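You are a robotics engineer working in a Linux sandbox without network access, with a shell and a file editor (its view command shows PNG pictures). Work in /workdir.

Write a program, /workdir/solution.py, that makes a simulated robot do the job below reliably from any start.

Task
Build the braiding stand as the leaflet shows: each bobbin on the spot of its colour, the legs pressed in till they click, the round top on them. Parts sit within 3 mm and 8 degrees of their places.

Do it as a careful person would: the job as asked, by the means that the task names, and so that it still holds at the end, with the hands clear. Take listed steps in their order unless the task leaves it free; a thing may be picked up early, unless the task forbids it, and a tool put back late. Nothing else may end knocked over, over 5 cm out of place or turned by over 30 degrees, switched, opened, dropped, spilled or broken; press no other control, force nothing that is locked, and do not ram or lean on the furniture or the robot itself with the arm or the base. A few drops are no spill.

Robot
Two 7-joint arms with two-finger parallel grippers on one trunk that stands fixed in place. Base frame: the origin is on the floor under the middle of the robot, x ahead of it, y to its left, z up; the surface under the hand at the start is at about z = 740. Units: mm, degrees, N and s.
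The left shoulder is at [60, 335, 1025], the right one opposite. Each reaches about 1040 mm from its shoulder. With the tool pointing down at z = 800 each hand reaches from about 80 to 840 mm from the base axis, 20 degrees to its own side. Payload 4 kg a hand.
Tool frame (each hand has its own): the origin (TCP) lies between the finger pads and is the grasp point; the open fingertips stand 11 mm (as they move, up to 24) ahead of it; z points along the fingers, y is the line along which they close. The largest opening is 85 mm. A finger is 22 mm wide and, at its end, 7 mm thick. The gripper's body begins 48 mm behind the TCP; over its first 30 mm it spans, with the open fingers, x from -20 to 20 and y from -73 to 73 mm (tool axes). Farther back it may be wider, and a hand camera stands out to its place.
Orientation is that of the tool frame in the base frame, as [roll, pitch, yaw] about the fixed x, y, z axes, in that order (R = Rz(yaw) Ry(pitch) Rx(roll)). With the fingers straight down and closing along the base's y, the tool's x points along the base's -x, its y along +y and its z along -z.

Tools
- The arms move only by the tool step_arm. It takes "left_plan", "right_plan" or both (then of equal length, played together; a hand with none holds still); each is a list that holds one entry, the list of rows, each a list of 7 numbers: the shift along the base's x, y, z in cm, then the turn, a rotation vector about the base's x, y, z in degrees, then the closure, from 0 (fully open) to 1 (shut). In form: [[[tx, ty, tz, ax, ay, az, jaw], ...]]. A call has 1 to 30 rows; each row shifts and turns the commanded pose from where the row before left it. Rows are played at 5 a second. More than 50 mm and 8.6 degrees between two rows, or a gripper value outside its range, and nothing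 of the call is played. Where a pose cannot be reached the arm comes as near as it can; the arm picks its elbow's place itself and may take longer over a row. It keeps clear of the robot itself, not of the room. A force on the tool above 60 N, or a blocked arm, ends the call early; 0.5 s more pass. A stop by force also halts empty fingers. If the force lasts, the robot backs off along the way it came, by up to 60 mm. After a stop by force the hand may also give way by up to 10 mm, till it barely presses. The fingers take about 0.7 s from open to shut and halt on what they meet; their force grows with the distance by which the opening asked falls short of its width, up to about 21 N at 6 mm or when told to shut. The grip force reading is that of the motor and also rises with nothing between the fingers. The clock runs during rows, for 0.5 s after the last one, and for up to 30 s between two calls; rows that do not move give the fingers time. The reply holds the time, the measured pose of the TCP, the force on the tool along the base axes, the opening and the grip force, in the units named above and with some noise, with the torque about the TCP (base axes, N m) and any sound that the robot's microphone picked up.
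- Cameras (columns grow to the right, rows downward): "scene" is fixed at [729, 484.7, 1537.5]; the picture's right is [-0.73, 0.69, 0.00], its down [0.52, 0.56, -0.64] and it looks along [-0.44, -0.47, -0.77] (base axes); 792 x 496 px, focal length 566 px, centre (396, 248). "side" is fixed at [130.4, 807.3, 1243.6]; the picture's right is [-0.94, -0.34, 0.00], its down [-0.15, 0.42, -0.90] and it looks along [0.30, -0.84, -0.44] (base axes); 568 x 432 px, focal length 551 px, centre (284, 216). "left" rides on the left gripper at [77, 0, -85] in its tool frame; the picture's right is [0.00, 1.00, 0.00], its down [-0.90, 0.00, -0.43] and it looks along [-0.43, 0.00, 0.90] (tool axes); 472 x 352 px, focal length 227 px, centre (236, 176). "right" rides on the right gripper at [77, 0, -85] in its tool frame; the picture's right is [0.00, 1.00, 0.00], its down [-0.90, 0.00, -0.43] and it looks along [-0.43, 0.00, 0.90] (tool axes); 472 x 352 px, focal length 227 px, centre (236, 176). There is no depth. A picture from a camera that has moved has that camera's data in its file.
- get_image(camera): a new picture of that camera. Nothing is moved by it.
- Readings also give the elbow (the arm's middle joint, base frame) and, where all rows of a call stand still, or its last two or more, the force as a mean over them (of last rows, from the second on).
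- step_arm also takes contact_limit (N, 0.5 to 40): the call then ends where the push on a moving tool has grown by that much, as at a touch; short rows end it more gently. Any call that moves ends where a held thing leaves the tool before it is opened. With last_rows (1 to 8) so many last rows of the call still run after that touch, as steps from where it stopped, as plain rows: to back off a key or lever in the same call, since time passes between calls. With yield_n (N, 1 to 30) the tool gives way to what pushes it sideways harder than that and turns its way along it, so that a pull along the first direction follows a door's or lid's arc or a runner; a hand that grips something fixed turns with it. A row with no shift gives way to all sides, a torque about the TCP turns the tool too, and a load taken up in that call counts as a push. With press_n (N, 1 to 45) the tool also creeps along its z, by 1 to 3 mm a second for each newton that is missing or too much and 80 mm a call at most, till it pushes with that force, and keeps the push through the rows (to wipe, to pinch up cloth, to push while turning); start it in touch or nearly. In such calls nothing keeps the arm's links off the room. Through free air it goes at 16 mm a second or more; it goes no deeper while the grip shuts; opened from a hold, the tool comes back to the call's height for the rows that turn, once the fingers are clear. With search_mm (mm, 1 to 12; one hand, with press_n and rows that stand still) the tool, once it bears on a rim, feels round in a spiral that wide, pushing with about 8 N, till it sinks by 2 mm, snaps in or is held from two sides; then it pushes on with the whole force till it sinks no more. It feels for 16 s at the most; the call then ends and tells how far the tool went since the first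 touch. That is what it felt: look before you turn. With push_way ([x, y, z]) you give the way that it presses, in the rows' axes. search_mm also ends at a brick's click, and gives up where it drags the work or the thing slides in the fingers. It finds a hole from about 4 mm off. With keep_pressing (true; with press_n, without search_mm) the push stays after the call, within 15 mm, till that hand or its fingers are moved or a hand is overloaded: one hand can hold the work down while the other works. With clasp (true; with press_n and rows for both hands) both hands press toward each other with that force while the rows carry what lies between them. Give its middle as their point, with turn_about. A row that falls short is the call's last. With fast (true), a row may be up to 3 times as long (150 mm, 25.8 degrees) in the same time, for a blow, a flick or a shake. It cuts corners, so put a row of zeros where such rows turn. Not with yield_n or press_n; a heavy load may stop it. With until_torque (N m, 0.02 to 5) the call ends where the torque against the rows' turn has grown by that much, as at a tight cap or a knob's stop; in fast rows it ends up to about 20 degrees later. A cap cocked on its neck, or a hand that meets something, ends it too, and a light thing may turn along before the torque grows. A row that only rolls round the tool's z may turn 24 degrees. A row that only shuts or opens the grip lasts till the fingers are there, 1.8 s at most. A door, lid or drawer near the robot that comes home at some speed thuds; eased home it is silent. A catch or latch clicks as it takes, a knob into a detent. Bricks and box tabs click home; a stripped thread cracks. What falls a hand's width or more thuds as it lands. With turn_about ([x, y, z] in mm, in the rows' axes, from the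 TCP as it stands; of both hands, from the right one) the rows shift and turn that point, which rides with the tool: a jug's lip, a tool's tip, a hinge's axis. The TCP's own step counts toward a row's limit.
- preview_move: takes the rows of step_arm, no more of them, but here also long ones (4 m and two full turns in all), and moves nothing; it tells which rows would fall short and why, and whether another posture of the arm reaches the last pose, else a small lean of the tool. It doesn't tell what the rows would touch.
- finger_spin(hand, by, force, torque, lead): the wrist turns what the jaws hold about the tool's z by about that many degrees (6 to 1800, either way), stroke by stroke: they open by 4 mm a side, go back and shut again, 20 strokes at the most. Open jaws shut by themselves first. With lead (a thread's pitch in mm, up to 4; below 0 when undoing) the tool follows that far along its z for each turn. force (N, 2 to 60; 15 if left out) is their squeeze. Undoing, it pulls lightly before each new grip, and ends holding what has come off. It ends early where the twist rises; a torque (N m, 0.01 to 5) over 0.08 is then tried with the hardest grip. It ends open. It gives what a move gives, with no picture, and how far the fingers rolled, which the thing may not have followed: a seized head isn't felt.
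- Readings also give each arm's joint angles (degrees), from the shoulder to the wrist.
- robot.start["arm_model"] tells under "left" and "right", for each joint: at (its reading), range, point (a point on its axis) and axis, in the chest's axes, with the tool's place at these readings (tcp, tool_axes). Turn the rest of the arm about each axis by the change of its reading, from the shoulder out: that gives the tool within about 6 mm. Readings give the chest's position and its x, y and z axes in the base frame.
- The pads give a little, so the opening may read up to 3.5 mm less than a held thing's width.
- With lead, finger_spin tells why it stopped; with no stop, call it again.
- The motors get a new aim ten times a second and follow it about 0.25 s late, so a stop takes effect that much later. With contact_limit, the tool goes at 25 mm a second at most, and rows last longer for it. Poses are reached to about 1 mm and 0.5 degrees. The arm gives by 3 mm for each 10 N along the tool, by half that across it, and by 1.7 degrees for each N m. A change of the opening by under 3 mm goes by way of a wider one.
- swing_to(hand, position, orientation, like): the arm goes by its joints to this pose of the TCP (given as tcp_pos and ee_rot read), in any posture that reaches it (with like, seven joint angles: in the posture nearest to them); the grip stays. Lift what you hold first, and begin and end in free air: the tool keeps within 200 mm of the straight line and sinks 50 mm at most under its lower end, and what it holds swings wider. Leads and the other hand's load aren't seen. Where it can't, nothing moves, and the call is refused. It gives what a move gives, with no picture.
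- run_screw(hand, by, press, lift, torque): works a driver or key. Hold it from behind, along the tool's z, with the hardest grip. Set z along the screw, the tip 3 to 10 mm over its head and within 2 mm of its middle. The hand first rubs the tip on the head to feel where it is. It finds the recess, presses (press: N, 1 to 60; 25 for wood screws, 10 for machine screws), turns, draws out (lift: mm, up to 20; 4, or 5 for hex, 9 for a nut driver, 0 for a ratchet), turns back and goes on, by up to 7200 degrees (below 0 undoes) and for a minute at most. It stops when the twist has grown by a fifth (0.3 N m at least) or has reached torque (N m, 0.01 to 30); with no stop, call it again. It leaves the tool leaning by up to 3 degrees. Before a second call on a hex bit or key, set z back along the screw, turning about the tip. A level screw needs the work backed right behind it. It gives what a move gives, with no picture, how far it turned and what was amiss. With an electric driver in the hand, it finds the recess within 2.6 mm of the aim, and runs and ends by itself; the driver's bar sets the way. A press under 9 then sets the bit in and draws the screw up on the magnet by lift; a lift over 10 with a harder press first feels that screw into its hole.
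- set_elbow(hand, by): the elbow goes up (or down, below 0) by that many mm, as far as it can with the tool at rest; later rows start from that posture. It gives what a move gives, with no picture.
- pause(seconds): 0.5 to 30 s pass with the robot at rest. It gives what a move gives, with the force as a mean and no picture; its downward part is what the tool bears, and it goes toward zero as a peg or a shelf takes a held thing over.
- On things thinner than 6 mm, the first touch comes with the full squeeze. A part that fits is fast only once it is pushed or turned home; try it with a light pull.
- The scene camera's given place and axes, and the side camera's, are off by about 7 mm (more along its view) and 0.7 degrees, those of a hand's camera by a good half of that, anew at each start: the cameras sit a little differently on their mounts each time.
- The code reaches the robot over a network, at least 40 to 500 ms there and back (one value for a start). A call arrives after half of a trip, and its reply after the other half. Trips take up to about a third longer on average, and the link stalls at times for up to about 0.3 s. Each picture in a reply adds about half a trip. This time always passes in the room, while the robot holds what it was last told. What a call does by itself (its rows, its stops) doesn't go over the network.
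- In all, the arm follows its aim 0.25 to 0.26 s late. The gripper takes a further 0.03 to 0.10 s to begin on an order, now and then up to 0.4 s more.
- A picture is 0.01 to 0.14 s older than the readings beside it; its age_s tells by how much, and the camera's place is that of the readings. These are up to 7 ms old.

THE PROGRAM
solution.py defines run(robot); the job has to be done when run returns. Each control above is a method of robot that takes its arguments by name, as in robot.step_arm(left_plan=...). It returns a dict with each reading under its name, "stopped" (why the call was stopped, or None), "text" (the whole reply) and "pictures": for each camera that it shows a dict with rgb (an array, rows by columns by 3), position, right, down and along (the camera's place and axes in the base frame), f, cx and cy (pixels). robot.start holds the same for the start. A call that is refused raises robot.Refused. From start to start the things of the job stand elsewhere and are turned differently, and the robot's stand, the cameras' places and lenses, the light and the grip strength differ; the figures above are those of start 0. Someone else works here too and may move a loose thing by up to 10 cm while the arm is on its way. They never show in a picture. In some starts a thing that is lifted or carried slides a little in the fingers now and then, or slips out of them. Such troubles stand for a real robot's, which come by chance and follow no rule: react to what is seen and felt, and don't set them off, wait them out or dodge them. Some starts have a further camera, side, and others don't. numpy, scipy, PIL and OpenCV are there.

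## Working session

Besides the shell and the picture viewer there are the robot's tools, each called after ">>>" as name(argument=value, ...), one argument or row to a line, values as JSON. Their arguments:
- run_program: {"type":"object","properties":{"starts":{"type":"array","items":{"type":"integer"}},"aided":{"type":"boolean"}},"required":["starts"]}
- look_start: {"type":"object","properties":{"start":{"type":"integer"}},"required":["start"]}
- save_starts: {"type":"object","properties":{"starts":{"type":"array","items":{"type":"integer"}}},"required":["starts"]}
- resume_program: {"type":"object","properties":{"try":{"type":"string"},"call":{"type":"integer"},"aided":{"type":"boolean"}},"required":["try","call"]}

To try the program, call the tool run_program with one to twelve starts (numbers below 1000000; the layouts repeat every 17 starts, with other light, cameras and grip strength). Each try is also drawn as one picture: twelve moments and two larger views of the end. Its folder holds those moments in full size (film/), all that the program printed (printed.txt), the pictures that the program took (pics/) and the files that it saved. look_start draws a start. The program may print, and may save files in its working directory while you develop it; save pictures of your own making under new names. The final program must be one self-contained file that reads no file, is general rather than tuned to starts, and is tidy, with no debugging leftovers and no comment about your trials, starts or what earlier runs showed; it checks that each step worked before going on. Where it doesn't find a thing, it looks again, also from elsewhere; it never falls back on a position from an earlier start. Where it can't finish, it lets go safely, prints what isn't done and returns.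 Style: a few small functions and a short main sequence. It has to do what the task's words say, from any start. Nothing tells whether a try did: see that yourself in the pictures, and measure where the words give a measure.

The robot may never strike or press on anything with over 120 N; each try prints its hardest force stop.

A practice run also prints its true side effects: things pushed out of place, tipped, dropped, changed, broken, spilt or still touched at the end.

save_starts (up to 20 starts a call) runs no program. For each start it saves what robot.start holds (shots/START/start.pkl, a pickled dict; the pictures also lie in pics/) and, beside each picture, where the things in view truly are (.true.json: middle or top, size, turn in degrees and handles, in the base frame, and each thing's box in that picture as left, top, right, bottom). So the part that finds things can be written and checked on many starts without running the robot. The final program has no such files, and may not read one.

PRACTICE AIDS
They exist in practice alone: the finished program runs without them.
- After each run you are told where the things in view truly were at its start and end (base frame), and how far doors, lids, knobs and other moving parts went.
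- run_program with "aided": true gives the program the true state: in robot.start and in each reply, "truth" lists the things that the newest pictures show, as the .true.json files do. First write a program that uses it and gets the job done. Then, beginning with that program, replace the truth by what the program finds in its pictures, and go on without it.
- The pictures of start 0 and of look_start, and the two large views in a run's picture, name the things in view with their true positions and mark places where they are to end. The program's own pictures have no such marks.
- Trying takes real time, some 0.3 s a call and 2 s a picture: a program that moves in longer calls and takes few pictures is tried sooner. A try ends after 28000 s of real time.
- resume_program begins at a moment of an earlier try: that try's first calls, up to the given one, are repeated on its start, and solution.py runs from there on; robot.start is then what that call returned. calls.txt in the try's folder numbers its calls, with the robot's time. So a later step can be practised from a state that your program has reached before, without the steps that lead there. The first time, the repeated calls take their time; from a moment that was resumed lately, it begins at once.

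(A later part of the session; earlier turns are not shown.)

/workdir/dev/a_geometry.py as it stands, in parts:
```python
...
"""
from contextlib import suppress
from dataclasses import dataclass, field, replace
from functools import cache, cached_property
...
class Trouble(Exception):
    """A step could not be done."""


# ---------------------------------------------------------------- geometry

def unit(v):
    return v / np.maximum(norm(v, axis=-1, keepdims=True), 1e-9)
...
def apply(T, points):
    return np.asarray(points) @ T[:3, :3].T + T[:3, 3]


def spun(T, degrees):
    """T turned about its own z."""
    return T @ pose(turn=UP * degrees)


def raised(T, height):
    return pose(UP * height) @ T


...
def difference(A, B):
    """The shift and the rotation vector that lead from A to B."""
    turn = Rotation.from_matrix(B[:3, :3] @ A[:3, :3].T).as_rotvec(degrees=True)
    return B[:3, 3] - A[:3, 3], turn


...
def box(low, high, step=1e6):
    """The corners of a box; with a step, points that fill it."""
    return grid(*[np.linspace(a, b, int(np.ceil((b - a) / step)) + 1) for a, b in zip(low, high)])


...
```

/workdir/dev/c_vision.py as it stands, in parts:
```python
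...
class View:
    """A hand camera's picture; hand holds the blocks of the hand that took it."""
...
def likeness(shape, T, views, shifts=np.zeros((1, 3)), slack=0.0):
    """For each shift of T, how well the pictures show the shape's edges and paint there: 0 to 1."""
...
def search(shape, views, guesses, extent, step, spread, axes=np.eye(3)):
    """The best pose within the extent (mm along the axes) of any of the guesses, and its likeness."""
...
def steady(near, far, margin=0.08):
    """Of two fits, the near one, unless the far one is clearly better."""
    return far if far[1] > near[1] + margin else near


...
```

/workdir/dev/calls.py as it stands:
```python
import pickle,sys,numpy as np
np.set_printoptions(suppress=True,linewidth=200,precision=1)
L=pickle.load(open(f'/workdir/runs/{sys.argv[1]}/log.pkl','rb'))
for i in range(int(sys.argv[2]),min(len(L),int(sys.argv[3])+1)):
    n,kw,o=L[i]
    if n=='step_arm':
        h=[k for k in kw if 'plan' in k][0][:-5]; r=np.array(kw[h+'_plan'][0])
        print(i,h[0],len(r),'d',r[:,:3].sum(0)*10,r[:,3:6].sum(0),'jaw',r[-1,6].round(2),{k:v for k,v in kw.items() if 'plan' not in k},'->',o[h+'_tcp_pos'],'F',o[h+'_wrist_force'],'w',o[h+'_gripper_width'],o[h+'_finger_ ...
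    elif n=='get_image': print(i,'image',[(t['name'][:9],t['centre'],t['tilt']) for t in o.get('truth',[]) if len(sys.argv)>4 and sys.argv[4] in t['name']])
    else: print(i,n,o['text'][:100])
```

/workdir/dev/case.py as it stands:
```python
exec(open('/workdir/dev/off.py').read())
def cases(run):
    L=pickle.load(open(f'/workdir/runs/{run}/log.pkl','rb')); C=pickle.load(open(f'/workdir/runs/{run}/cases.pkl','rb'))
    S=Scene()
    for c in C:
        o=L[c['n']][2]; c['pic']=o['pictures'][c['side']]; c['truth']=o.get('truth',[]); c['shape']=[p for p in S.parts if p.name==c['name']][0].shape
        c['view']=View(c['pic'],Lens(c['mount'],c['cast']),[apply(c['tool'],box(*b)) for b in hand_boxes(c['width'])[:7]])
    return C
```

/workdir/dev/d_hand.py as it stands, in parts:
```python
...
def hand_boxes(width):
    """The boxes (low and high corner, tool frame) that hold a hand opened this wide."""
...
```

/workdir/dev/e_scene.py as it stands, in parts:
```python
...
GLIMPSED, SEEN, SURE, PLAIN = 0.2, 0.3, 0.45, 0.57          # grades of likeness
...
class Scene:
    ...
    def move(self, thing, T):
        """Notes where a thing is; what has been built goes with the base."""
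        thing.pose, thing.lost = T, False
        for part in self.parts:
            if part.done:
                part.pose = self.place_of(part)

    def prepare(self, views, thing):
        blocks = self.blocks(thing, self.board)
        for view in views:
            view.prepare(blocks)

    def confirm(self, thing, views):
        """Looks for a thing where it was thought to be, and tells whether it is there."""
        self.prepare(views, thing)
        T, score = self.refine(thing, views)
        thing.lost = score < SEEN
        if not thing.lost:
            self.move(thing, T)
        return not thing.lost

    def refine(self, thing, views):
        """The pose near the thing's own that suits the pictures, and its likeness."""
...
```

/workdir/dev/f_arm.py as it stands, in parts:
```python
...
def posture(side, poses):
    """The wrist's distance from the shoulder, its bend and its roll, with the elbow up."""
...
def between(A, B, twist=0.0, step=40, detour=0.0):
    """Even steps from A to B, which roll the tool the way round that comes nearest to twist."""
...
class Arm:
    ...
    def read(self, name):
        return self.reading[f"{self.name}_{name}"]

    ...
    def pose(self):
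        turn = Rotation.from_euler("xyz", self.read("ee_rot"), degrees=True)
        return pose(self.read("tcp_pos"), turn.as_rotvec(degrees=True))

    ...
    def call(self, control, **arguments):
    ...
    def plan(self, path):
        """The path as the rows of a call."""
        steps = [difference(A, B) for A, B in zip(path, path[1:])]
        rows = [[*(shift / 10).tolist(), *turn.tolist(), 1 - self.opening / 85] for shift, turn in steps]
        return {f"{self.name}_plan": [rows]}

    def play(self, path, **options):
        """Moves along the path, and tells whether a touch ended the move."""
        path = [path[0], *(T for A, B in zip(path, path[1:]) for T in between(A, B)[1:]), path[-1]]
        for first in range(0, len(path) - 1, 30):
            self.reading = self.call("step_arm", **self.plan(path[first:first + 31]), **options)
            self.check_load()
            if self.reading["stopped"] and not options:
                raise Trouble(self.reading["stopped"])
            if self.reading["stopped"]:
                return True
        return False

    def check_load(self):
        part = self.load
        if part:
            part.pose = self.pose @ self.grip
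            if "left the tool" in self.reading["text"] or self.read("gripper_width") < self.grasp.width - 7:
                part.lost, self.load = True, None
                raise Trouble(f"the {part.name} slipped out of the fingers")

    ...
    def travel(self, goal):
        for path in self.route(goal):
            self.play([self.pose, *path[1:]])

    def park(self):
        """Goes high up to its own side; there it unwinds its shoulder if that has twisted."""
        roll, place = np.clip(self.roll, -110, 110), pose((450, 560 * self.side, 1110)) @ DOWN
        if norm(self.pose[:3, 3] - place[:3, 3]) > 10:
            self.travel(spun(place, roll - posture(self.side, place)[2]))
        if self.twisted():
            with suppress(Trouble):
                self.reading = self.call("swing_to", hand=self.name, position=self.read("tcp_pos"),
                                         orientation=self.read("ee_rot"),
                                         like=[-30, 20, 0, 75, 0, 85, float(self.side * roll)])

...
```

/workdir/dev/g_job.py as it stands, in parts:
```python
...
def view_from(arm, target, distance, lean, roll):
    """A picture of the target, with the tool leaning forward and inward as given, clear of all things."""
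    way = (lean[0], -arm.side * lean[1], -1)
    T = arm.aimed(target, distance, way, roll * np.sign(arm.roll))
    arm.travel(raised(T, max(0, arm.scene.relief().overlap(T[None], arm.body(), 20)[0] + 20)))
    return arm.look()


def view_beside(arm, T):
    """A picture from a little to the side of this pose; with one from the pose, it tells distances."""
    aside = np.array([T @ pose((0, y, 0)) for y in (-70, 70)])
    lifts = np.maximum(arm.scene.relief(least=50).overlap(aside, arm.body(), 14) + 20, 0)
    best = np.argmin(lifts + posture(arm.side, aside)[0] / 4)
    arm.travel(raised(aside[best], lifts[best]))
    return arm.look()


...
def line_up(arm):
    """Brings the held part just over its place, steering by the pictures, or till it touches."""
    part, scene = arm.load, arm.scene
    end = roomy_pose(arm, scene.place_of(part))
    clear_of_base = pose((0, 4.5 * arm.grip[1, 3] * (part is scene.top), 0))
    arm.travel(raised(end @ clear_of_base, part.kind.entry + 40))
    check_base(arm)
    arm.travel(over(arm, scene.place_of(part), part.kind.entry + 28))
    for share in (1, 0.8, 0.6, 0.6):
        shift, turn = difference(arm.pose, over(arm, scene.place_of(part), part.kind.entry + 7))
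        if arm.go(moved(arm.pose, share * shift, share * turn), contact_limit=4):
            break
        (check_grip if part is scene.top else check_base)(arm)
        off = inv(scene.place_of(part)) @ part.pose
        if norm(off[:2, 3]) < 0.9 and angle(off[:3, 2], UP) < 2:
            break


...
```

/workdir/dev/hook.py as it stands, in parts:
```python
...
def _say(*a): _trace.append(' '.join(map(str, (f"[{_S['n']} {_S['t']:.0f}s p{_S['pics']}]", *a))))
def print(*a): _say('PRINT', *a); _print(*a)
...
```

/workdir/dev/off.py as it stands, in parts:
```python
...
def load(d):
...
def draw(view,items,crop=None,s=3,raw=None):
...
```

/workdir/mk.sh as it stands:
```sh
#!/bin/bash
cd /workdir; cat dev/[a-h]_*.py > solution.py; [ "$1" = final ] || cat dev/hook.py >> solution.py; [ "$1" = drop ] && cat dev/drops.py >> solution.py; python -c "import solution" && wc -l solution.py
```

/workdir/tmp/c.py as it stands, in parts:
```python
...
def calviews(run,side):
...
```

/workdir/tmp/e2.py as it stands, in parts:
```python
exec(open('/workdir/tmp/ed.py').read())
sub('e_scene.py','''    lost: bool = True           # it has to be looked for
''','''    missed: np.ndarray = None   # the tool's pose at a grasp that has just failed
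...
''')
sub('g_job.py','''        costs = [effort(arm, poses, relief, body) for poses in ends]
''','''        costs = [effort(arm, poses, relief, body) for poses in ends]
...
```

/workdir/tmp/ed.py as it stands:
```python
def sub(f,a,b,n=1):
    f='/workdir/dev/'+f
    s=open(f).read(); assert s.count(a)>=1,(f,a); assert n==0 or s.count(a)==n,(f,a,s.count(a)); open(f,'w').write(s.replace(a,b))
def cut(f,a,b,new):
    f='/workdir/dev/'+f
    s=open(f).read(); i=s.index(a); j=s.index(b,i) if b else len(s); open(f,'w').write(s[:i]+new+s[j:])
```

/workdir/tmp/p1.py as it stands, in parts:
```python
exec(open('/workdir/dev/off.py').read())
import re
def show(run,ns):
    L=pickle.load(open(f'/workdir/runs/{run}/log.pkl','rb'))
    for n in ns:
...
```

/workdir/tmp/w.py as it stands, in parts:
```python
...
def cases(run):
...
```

```bash
cd /workdir; wc -l solution.py; grep -v "^\S* \S* \S* \(calibrate\|tune\)" runs/018_start56/trace.txt | cut -c1-210 | sed -n 1,50p
```

```text
1346 solution.py
[1 567s p0]    > left hand out of reach, approached as far as the arm can: row 2 (row 2: joint 6 at its end (1 is at the shoulder); short by 27.0 mm and 0.0 degrees) {} [[-0.1, -0.1, -0.4]]
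[2 568s p0]    > left hand out of reach, approached as far as the arm can: row 1 (row 1: joint 6 at its end (1 is at the shoulder); short by 17.0 mm and 1.0 degrees) {} [[0.9, 0.2, -0.4]]
[15 591s p4]    > left hand out of reach, approached as far as the arm can: row 1 (row 1: joint 6 at its end (1 is at the shoulder); short by 30.0 mm and 0.0 degrees) {} [[-0.2, 0.4, -0.1]]
[16 592s p4]    > left hand out of reach, approached as far as the arm can: row 1 (row 1: joint 6 at its end (1 is at the shoulder); short by 15.0 mm and 1.0 degrees) {} [[0.4, 0.3, 0.3]]
[31 624s p8]    > left hand out of reach, approached as far as the arm can: row 1 (row 1: joint 6 at its end (1 is at the shoulder); short by 20.0 mm and 0.0 degrees) {} [[0.3, -0.7, 0.2]]
[32 625s p8]    > left hand out of reach, approached as far as the arm can: row 2 (row 2: joint 6 at its end (1 is at the shoulder); short by 10.0 mm and 2.0 degrees) {} [[-0.4, -0.4, 0.3]]
[34 627s p9]    > left hand out of reach, approached as far as the arm can: row 1 (row 1: joint 6 at its end (1 is at the shoulder); short by 7.0 mm and 0.0 degrees) {} [[-0.8, -0.2, -0.2]]
[55 668s p16] find board 0.61 at [438.3 -45.1 753.3] tilt 0.1/0 err [-1.7 -0.1 -2.7] 
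[55 668s p16] find leaflet 0.75 at [681.5 -47.6 874.9] tilt 0.0/0 err [-91.5 -18.6   1.9] 
[55 668s p16] find round top 0.76 at [ 505.6 -291.1  770. ] tilt 0.4/0 err [ 0.6 -1.1 -3. ] 
[55 668s p16] find leg 1 0.61 at [460.3 154.8 860.1] tilt 0.3/0 err [ 0.3 -0.2  0.1] (4s)
[55 668s p16] find leg 2 0.70 at [459.8 214.7 860.2] tilt 0.5/0 err [-0.2 -0.3  0.2] (4s)
[55 668s p16] find leg 3 0.61 at [529.9 155.  860.2] tilt 0.3/0 err [-0.1  0.   0.2] (4s)
[55 668s p16] find leg 4 0.68 at [529.5 214.6 860.1] tilt 0.2/0 err [-0.5 -0.4  0.1] (4s)
[55 668s p16] find red bobbin 0.67 at [389.7 -45.4 791.3] tilt 2.3/0 err [-0.3 -0.4  0.3] 
[55 668s p16] find green bobbin 0.65 at [461.2  25.3 791.6] tilt 4.5/0 err [0.2 0.3 0.6] 
[55 668s p16] find yellow bobbin 0.63 at [530.6 -45.1 790.6] tilt 4.4/0 err [-0.4 -0.1 -0.4] 
[55 668s p16] find blue bobbin 0.37 at [386.7 738.1 749.1] tilt 95.6/90 err [-0.3 17.1 -8.9] (16s)
[56 706s p16]    > left hand out of reach, approached as far as the arm can: row 26 (row 26: joint 6 at its end (1 is at the shoulder); short by 7.0 mm and 1.0 degrees) {} [[-0.7, 0.9, -0.1]]
[57 707s p16]    > left hand out of reach, approached as far as the arm can: row 1 (row 1: joint 6 at its end (1 is at the shoulder); short by 18.0 mm and 2.0 degrees) {} [[0.7, 0.4, 0.2]]
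[67 725s p20] find blue bobbin 0.49 at [386.6 720.9 758.1] tilt 90.2/90 err [-0.4 -0.1  0.1] (24s)
[67 725s p20] find counterweight 0.58 at [460.3 -46.6 785.6] tilt 2.2/0 err [ 0.3 -0.6 -2.4] 
[100 824s p28] choose_grasp ===== blue bobbin left w36/50 in part [ 8.2  0.  24.7] [-8.2  0.  -5.7] at [392.1 722.7 763.5] z [-5.4 -1.8 -8.2] posture [669.4  93.6  20. ] 
[108 839s p30] confirm blue bobbin True 0.89 (0.89/0.82) at [386.5 720.7 757.4] tilt 90.0/90 err [-0.5 -0.3 -0.6] 
[110 844s p30]    > stopped in row 1 (left hand): touch {'contact_limit': 4} [[1.0, 0.0, 1.2]]
[111 845s p30] PRINT Trying again: the hand doesn't get to the blue bobbin.
[123 868s p34] find blue bobbin 0.65 at [386.5 720.9 757.2] tilt 89.2/90 err [-0.5 -0.1 -0.8] 
[123 868s p34] choose_grasp ===== blue bobbin NONE 
[123 868s p34] choose_grasp ===== blue bobbin NONE 
[123 868s p34] choose_grasp ===== blue bobbin NONE 
[125 868s p34] choose_grasp ===== blue bobbin left w38/52 in part [ -0. -10.  19.] [ 0. 10. -0.] at [385.7 723.4 764.9] z [ 0.8 -2.5 -9.7] posture [554.7  55.6 -42.1] 
[132 891s p36] confirm blue bobbin True 0.66 (0.66/0.68) at [387.  720.5 756.8] tilt 89.9/90 err [-0.  -0.5 -1.2] 
[136 898s p37] check_grip 0.36/0.37 0.36/0.38 w 38.0 grip [-2.7 -0.2 10.6] TRUE [-0.2 -0.2  7.2] axis [ 0.1 57.3] at [387.  717.9 755.4] tilt 90.0/90 err [ 1.  -3.1 -2.6] off [-94.1 828.  -17.2] 
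[143 915s p37]    > stopped in row 2 (left hand): touch {'contact_limit': 9} [[0.3, -0.3, 1.1]]
[145 919s p37] PRINT Trying again: the blue bobbin had to be moved first.
[148 926s p37]    > right hand would fall short: row 28, 29, 30 (row 28: the arm would meet the other arm; short by 47.0 mm and 5.0 degrees; no clear posture reaches the last pose from here; {} [None]
[149 926s p37]    > right hand would fall short: row 26, 27, 28 (row 26: the arm would meet the other arm; short by 26.0 mm and 5.0 degrees; no clear posture reaches the last pose from here; {} [None]
[150 926s p37]    > right hand would fall short: row 27, 28, 29, 30 (row 27: the arm would meet the other arm; short by 9.0 mm and 4.0 degrees; no clear posture reaches the last pose from he {} [None]
[152 926s p37] choose_grasp ===== blue bobbin right w36/50 in part [-8.2  0.  24.7] [ 8.2  0.  -5.7] at [330.5 274.  775.9] z [ 5.7  0.  -8.2] posture [614.7  54.3 108.5] 
[159 943s p39] confirm blue bobbin True 0.42 (0.42/0.41) at [337.6 263.4 762.6] tilt 91.7/90 err [ 1.6  2.4 -7.4] 
[163 950s p40] check_grip 0.72/0.73 0.72/0.79 w 35.4 grip [-2.7  1.4  9.7] TRUE [-1.4 -0.   7.9] axis [-46.8  -0.5] at [336.  262.6 767.8] tilt 89.9/89 err [ 0.  -1.4 -2.2] off [-106.8  378.7   -4.8] 
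[170 962s p41] check_grip 0.73/0.73 0.73/0.73 w 35.4 grip [-4.   1.   8.5] TRUE [-1.6  0.6  7.7] axis [-46.8  -0.5] at [ 462.  -116.3  854.5] tilt 0.5/180 err [-2.   0.7  1.5] off [ 1.1  0.1 63.1] 
[170 962s p41] confirm base True 0.76 (0.76/0.78) at [461.2 -46.5 773.6] tilt 0.1/0 err [ 1.2 -1.5  0.6] 
[174 968s p42] check_grip 0.77/0.76 0.77/0.76 w 35.4 grip [-3.8  0.7  8.3] TRUE [-2.  -0.5  7.5] axis [-46.7  -0.4] at [ 460.9 -116.2  821. ] tilt 0.4/179 err [-2.1 -0.2  1. ] off [-0.3  0.2 29.4] 
[174 968s p42] confirm base True 0.70 (0.70/0.70) at [461.4 -46.6 773.7] tilt 0.1/0 err [ 1.4 -1.6  0.7] 
[175 972s p42]    > stopped in row 2 (right hand): touch {'contact_limit': 9} [[-2.5, 0.9, 2.6]]
[175 972s p42] insert True short 0.8 
[180 978s p44] confirm blue bobbin True 0.88 (0.88/0.80) at [ 462.6 -116.9  791.6] tilt 0.7/180 err [ 0.6 -1.9  0.6] 
[184 985s p44] choose_grasp ===== leg 1 left w18/32 in part [ -0.   0. 170.] [  0.   0. -10.] at [460.  154.8 928.1] z [ -0.   0. -10.] posture [487.7  57.2  20.7] 
[192 999s p46] confirm leg 1 True 0.81 (0.81/0.81) at [459.4 154.9 860. ] tilt 0.1/0 err [-0.6 -0.1  0. ] 
```

```bash
cd /workdir; python - <<'EOF'
import pickle
L=pickle.load(open('runs/018_start56/log.pkl','rb'))
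for i in [0,1,2,15,16,31,32,33,34,35,36,37,38,56,57,58,59]:
    n,kw,o=L[i]
    if 'left_joint angles' in o: print(i,n,o['left_joint angles'],o['left_tcp_pos'],o['left_ee_rot'],o['left_elbow'])
print([ (j['range']) for j in L[0][2]['arm_model']['left']['joints']] if 'arm_model' in L[0][2] and 'joints' in L[0][2]['arm_model']['left'] else L[0][2].get('arm_model',{}).get('left'))
EOF
grep -c "out of reach" runs/01[4578]*/trace.txt
```

```text
0 start [8.6, 61.7, 10.9, 31.2, -11.7, 111.4, -5.3] [615.3, 252.4, 925.7] [-179.9, 23.9, 1.9] [428.1, 280.5, 1225.6]
1 step_arm [5.7, 61.9, -2.1, 23.5, -1.9, 118.1, -9.4] [615.6, 252.0, 965.1] [180.0, 23.8, 1.7] [429.4, 298.2, 1224.6]
2 step_arm [5.3, 59.8, -2.0, 25.3, -1.8, 117.8, -9.5] [611.5, 257.0, 979.0] [-179.8, 23.1, 2.3] [424.5, 301.1, 1234.2]
15 step_arm [5.2, 58.9, -2.2, 26.1, -1.9, 117.4, -9.4] [610.2, 257.9, 984.4] [179.9, 22.7, 2.2] [416.9, 301.6, 1241.5]
16 step_arm [4.7, 56.4, -1.8, 27.6, -1.7, 117.6, -9.8] [605.6, 265.7, 1003.7] [-179.5, 21.7, 3.4] [410.7, 305.6, 1259.2]
31 step_arm [4.7, 56.2, -1.8, 27.1, -1.6, 118.2, -9.8] [604.6, 266.0, 1008.2] [-179.5, 21.7, 3.4] [406.9, 306.9, 1259.1]
32 step_arm [2.3, 51.0, -9.5, 31.4, 3.6, 117.1, -17.4] [590.9, 270.9, 1043.2] [-177.9, 19.3, 9.3] [385.3, 324.1, 1292.8]
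34 step_arm [3.2, 50.8, -6.1, 30.8, 1.2, 117.7, -16.3] [590.7, 271.0, 1046.3] [-177.9, 19.4, 9.3] [385.7, 318.0, 1290.6]
35 step_arm [5.4, 17.3, 18.0, 84.9, -7.9, 67.5, -103.9] [549.7, 387.3, 1059.6] [169.8, 5.0, 117.1] [184.0, 325.7, 1423.8]
37 step_arm [5.3, 17.3, 18.0, 84.9, -7.9, 67.5, -103.9] [549.8, 387.3, 1059.5] [169.9, 5.0, 117.1] [184.0, 325.7, 1423.8]
38 step_arm [31.7, 25.0, 5.8, 73.0, 2.9, 71.5, -107.2] [554.7, 97.2, 1059.6] [168.3, -2.0, 80.0] [214.1, 242.3, 1405.8]
56 step_arm [-63.5, 60.8, 12.3, 21.4, -26.2, 117.5, -121.2] [370.1, 824.9, 990.4] [-156.1, 3.5, -174.8] [220.7, 661.8, 1228.7]
57 step_arm [-65.7, 61.8, 0.4, 19.2, -16.7, 117.5, -124.3] [370.5, 828.2, 990.8] [-156.2, 3.6, -174.3] [208.6, 668.9, 1226.3]
59 step_arm [-65.7, 61.8, 0.5, 19.2, -16.8, 117.5, -124.3] [370.5, 828.2, 990.7] [-156.2, 3.6, -174.3] [208.6, 668.9, 1226.3]
{'at': [-1.26, 10.19, -25.31, 89.03, 4.39, 81.77, 155.65], 'range': [[-175.0, 175.0], [-126.0, 126.0], [-175.0, 175.0], [2.0, 145.0], [-175.0, 175.0], [-117.0, 117.0], [-175.0, 175.0]], 'point': [[60.0, 330.0, -128.4], [59.9, 335.4, 0.0], [97.0, 342.6, 207.1], [131.6, 337.6, 414.6], [317.0, 246.8, 385.2], [412.5, 203.4, 370.0], [412.4, 203.3, 202.6]], 'axis': [[0.0, 0.0, -1.0], [-0.022, 0.9998, 0.0], [0.1769, 0.0039, 0.9842], [0.4008, 0.913, -0.0757], [0.9018, -0.4077, -0.1433], [0.412, 0.9112, 0.0001], [0.0, 0.0001, -1.0]], 'slides': [False, False, False, False, False, False, False], 'tcp': [412.4, 203.3, 60.5], 'tool_axes': [[-1.0, -0.0004, 0.0], [-0.0004, 1.0, 0.0001], [0.0, 0.0001, -1.0]]}
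runs/014_start1/trace.txt:0
runs/014_start10/trace.txt:1
runs/014_start11/trace.txt:0
runs/014_start13/trace.txt:1
runs/014_start15/trace.txt:0
runs/014_start16/trace.txt:0
runs/014_start2/trace.txt:1
runs/014_start5/trace.txt:0
runs/015_start18/trace.txt:0
runs/015_start20/trace.txt:0
runs/015_start23/trace.txt:1
runs/015_start24/trace.txt:0
runs/015_start25/trace.txt:0
runs/015_start26/trace.txt:0
runs/015_start31/trace.txt:0
runs/015_start33/trace.txt:0
runs/017_start52/trace.txt:0
runs/017_start53/trace.txt:3
runs/017_start56/trace.txt:0
runs/017_start57/trace.txt:2
runs/017_start59/trace.txt:0
runs/017_start63/trace.txt:1
runs/017_start65/trace.txt:0
runs/017_start67/trace.txt:0
runs/018_start56/trace.txt:9
```

```bash
cd /workdir; python dev/calls.py 018_start56 1 2; python dev/calls.py 018_start56 56 57; python dev/calls.py 017_start53 323 326;  python dev/calls.py 017_start53 482 490; python dev/calls.py 017_start63 379 386; python - <<'EOF'
import pickle
L=pickle.load(open('runs/018_start56/log.pkl','rb'))
print(L[2][2]['text'][-700:])
EOF
```

```text
1 l 5 d [  0.    0.  132.7] [0. 0. 0.] jaw 0.0 {} -> [615.6, 252.0, 965.1] F [-0.1, -0.1, -0.4] w 85.0 0.1 t 566.9  []
2 l 14 d [-165.6  308.   144.9] [  7.6 -23.6  32.6] jaw 0.0 {} -> [611.5, 257.0, 979.0] F [0.9, 0.2, -0.4] w 85.0 0.1 t 568.1  []
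56 l 28 d [-28.9 940.3 -67.3] [-53.2  25.3 113.8] jaw 0.0 {} -> [370.1, 824.9, 990.4] F [-0.7, 0.9, -0.1] w 85.0 0.0 t 705.7  []
57 l 2 d [ 0.1 19.5 -3.8] [-0.9  1.1  2.3] jaw 0.0 {} -> [370.5, 828.2, 990.8] F [0.7, 0.4, 0.2] w 85.0 0.0 t 707.1  []
323 l 14 d [  2.1  26.2 -26.3] [ 11.2 -52.4 -76.1] jaw 0.41 {} -> [350.9, 127.6, 937.6] F [0.3, -0.2, 0.5] w 50.2 0.1 t 552.5  []
324 l 4 d [ -3.1  -0.3 -90.9] [ 0.1 -0.1  0.2] jaw 0.41 {} -> [351.4, 125.8, 920.5] F [-1.4, -1.0, 0.9] w 50.2 0.0 t 553.7  []
325 image []
326 l 30 d [ 36.4  16.8 -15.1] [-56.1 136.9 155.5] jaw 0.41 {} -> [387.7, 144.6, 903.7] F [-0.5, -0.6, -0.4] w 50.2 0.0 t 560.9  []
482 preview_move every row is in reach
483 r 2 d [ 0.   0.  38.9] [0. 0. 0.] jaw 1.0 {} -> [558.8, -288.6, 839.9] F [0.6, 0.6, -1.6] w 54.4 37.1 t 775.4  []
484 r 18 d [172.5 246.9 209.9] [-0.5 -0.7  0.9] jaw 1.0 {} -> [695.5, -100.7, 1010.4] F [0.1, 0.2, -0.8] w 54.4 37.5 t 779.4  []
485 r 3 d [35.8 59.   4.4] [0.  0.2 0.3] jaw 1.0 {} -> [694.7, -99.8, 1009.9] F [0.4, 0.8, -1.7] w 54.4 37.1 t 780.4  []
486 image []
487 r 7 d [-182.4   54.3   -8.3] [0.  0.1 0.5] jaw 1.0 {} -> [511.7, -42.0, 1002.9] F [-0.2, 0.3, -2.3] w 54.4 37.4 t 783.9  []
488 r 2 d [ 0.6 -3.5 -3.3] [-0.4  0.2 -0.4] jaw 1.0 {} -> [512.9, -45.4, 999.4] F [-0.6, -0.6, -1.5] w 54.4 37.4 t 784.9  []
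489 r 2 d [ -0.6  -0.1 -20.8] [ 0.1 -0.   0.2] jaw 1.0 {'contact_limit': 4} -> [510.4, -46.6, 979.2] F [1.0, 0.1, -1.2] w 54.4 37.3 t 786.6  []
490 image []
379 preview_move every row is in reach
380 r 2 d [ 0.   0.  29.3] [0. 0. 0.] jaw 1.0 {} -> [605.3, -239.2, 833.1] F [-0.2, 0.0, -1.5] w 54.3 30.2 t 569.5  []
381 r 16 d [165.1 243.  183. ] [-1.  -0.8 -1. ] jaw 1.0 {} -> [706.4, -89.4, 971.6] F [0.4, 0.7, -1.9] w 54.3 30.5 t 572.8  []
382 image []
383 r 2 d [  3.6 -28.1  10. ] [ 0.  -0.   0.1] jaw 1.0 {} -> [710.1, -117.7, 981.6] F [1.3, 0.6, -1.8] w 54.3 30.1 t 574.5  []
384 r 7 d [-147.2  123.6   29.3] [ 0.1 -0.   0.6] jaw 1.0 {} -> [562.7, 7.0, 1010.9] F [0.3, -0.2, -2.9] w 54.3 30.3 t 576.7  []
385 r 2 d [  0.2  -1.1 -11.3] [-0.2 -0.   0.2] jaw 1.0 {} -> [562.5, 5.6, 999.8] F [-0.6, -0.2, -1.9] w 54.3 30.5 t 577.7  []
386 r 2 d [  0.4   0.3 -21.2] [-0.  -0.  -0.1] jaw 1.0 {'contact_limit': 4} -> [563.4, 5.8, 978.4] F [0.3, 0.3, -2.2] w 54.3 30.7 t 579.3  []
joint angles: [5.3, 59.8, -2.0, 25.3, -1.8, 117.8, -9.5]
left_elbow: [424.5, 301.1, 1234.2]
left hand out of reach, approached as far as the arm can: row 1 (row 1: joint 6 at its end (1 is at the shoulder); short by 17.0 mm and 1.0 degrees)
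right_tcp_pos: [450.7, -561.5, 1109.0]
right_ee_rot: [180.0, 0.2, -90.5]
right_wrist_force: [0.9, -0.1, 0.2]
right_moment: [-0.01, 0.02, -0.02]
right_gripper_width: 50.6
right_finger_force: 0.0
right_joint angles: [-18.8, 19.6, 18.6, 71.6, -6.3, 89.9, -54.1]
right_elbow: [192.6, -380.3, 1420.1]
left joints allow a turn about the tool's z of: [190.0, -170.0]
chest position: [-0.1, 0.0, 1024.7]
chest axes: [[1.0, 0.0, 0.0], [0.0, 1.0, 0.0], [0.0, 0.0, 1.0]]
```

```bash
cd /workdir; cat runs/01[45678]*/trace.txt | grep -E "confirm (red|green|blue|yellow|counter)" | python -c "
import sys,re,numpy as np
for l in sys.stdin:
    m=re.search(r'(True|False) ([\d.]+) .* tilt ([\d.]+)/(\d+) err \[([^\]]*)\]',l)
    if m:
        e=np.linalg.norm(np.array(m[5].split(),float)); 
        if (m[1]=='True' and e>4) or (m[1]=='False' and e<25): print(l.strip()[:170])
"; cat > tmp/l4.py <<'EOF'
exec(open('/workdir/tmp/c.py').read().split("if __name__")[0])
run,n=sys.argv[1],int(sys.argv[2])
C=cases(run);c=[c for c in C if c['n']>n][0]
P=[p for p in calviews(run,c['side']) if p[0]<=n][-2:]
V=[View(p,c['view'].lens,[apply(T,box(*b)) for b in hand_boxes(w)[:7]]) for k,p,T,w,t in P]
for v in V: v.prepare(c['blocks'])
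T=c['tool']@c['prior']; S=Scene(); th=[p for p in S.parts if p.name==c['name']][0]; th.pose=T
tr=[t for t in P[-1][4] if c['name'].split()[0] in t['name']][0]
print(tr['centre'],tr['tilt'],th.middle,likeness(th.shape,T,V))
ims=[draw(v,[(th.shape,T)],60,4) for v in V]
for i in range(2):
    th.pose,s=S.refine(th,V);print(s,th.middle)
ims+=[draw(v,[(th.shape,th.pose)],60,4) for v in V]
cv2.imwrite('/workdir/tmp/v.png',np.vstack([np.hstack(ims[:2]),np.hstack(ims[2:])]))
EOF
python tmp/l4.py 018_start56 159; python tmp/l4.py 017_start56 262
```

```text
[99 217s p37] confirm red bobbin False 0.24 (0.24/0.30) at [ 378.  -453.6  758.3] tilt 91.4/90 err [0.  0.4 0.3]
[117 251s p43] confirm red bobbin False 0.24 (0.24/0.28) at [ 377.1 -453.4  757.8] tilt 89.6/90 err [-0.9  0.6 -0.2]
[135 286s p49] confirm red bobbin True 0.33 (0.24/0.33!) at [ 376.9 -462.3  763.9] tilt 80.0/90 err [-1.1 -8.3  5.9]
[166 330s p56] confirm red bobbin False 0.25 (0.25/0.31) at [ 374.8 -454.   758.1] tilt 88.6/90 err [-1.2  1.   0.1]
[214 401s p69] confirm red bobbin True 0.34 (0.24/0.34!) at [ 369.8 -457.4  762.2] tilt 79.8/90 err [-3.2 -3.4  4.2]
[133 232s p42] confirm green bobbin False 0.28 (0.28/0.32) at [ 283.  -439.7  754.7] tilt 89.9/90 err [ 3.  -2.7 -3.3]
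[150 256s p48] confirm green bobbin False 0.28 (0.28/0.31) at [ 282.1 -436.3  757. ] tilt 92.0/90 err [ 2.1  0.7 -1. ]
[212 313s p60] confirm yellow bobbin True 0.50 (0.50/0.53) at [481.1   8.1 795. ] tilt 1.8/0 err [1.1 2.1 4. ]
[262 548s p63] confirm blue bobbin True 0.70 (0.70/0.69) at [612.2 252.4 760.6] tilt 24.1/20 err [-4.8 -1.6 -2.4]
[159 943s p39] confirm blue bobbin True 0.42 (0.42/0.41) at [337.6 263.4 762.6] tilt 91.7/90 err [ 1.6  2.4 -7.4]
[336.0, 261.0, 770.0] 90 [337.59 263.36 767.7 ] [0.28]
0.5787790355630509 [337.16 259.4  770.75]
0.5722988013167866 [337.17 259.34 771.06]
[617.0, 254.0, 763.0] 20 [612.19 252.4  764.04] [0.44]
0.7282081371473819 [613.89 253.35 763.12]
0.7619428028176201 [614.26 254.   763.67]
```

```bash
cd /workdir; cat > tmp/e3.py <<'EOF'
exec(open('/workdir/tmp/ed.py').read())
sub('a_geometry.py','from contextlib import suppress\n','import re\nfrom contextlib import suppress\n')
sub('a_geometry.py','''    """A step could not be done."""
''','''    """A step could not be done."""


class OutOfReach(Trouble):
    """An arm could not keep to its path."""
''')
cut('f_arm.py','    def play(','    def check_load','''    def play(self, path, **options):
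        """Moves along the path, as near to it as the arm can, and tells whether a touch ended the move."""
        path = [path[0], *(T for A, B in zip(path, path[1:]) for T in between(A, B)[1:])]
        played = path[:30] + path[:30][-1:]
        self.reading = self.call("step_arm", **self.plan(played), **options)
        self.check_load()
        if self.reading["stopped"] and not options:
            raise Trouble(self.reading["stopped"])
        if self.reading["stopped"]:
            return True
        short = re.search(r"out of reach.*?row (\\d+)", self.reading["text"])
        last = min(int(short[1]), 29) if short else 29
        if short and norm(difference(self.pose, played[last])[0]) > 40:
            raise OutOfReach(f"the {self.name} hand doesn't reach that far")
        return len(path) > last + 1 and self.play([self.pose, *path[last + 1:]], **options)

''')
sub('f_arm.py','''        if norm(self.pose[:3, 3] - place[:3, 3]) > 10:
            self.travel(spun(place, roll - posture(self.side, place)[2]))
''','''        if norm(self.pose[:3, 3] - place[:3, 3]) > 10:
            self.travel_toward(spun(place, roll - posture(self.side, place)[2]))
''')
sub('f_arm.py','''    def park(self):''','''    def travel_toward(self, goal):
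        with suppress(OutOfReach):
            self.travel(goal)

    def park(self):''')
sub('g_job.py','arm.travel(raised(T, max(0, arm','arm.travel_toward(raised(T, max(0, arm')
sub('g_job.py','arm.travel(raised(aside[best]','arm.travel_toward(raised(aside[best]')
sub('g_job.py','arm.travel(raised(end @ clear_of_base','arm.travel_toward(raised(end @ clear_of_base')
sub('e_scene.py','''        T, score = self.refine(thing, views)
        thing.lost''','''        T, score = self.refine(thing, views)
        if score < PLAIN:
            T, score = steady((T, score), self.refine(replace(thing, pose=T), views), 0.03)
        thing.lost''')
EOF
python tmp/e3.py; cat > dev/drops.py <<'EOF'

# ---- development test: lets some small parts fall on their way, to practise the recovery
_plan = Arm.plan
_call = Arm.call
_D = {}
def _dropping_call(self, control, **kw):
    if 'rng' not in _D:
        _D['rng'] = rng = np.random.default_rng(int(abs(sum(self.robot.start['left_tcp_pos']) * 1000 + self.robot.start['pictures']['left']['rgb'].sum())))
        sc = self.scene
        _D['due'] = {p: rng.uniform(0.1, 0.95) for p in rng.choice([sc.weight, *sc.bobbins], 4, replace=False)}
    part = self.load
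    if control == 'step_arm' and part in _D['due'] and len(kw) == 1:
        rows = kw[self.name + '_plan'][0]
        if norm(np.sum(rows, 0)[:2]) > 6 and len(rows) > 3:
            k = max(0, int(_D['due'].pop(part) * len(rows)) - 2)
            for row in rows[k:k + 3]: row[6] = 1 - (self.grasp.width + 6) / 85
            del rows[k + 4:]
            rows += [[0] * 6 + [1]] * min(3, 30 - len(rows))
            _say('DROP', part.name, 'from', part.middle + 10 * np.sum(rows[:k + 1], 0)[:3], 'base', self.scene.base.middle)
    return _call(self, control, **kw)
Arm.call = _dropping_call
EOF
./mk.sh drop
```

```text
1382 solution.py
```

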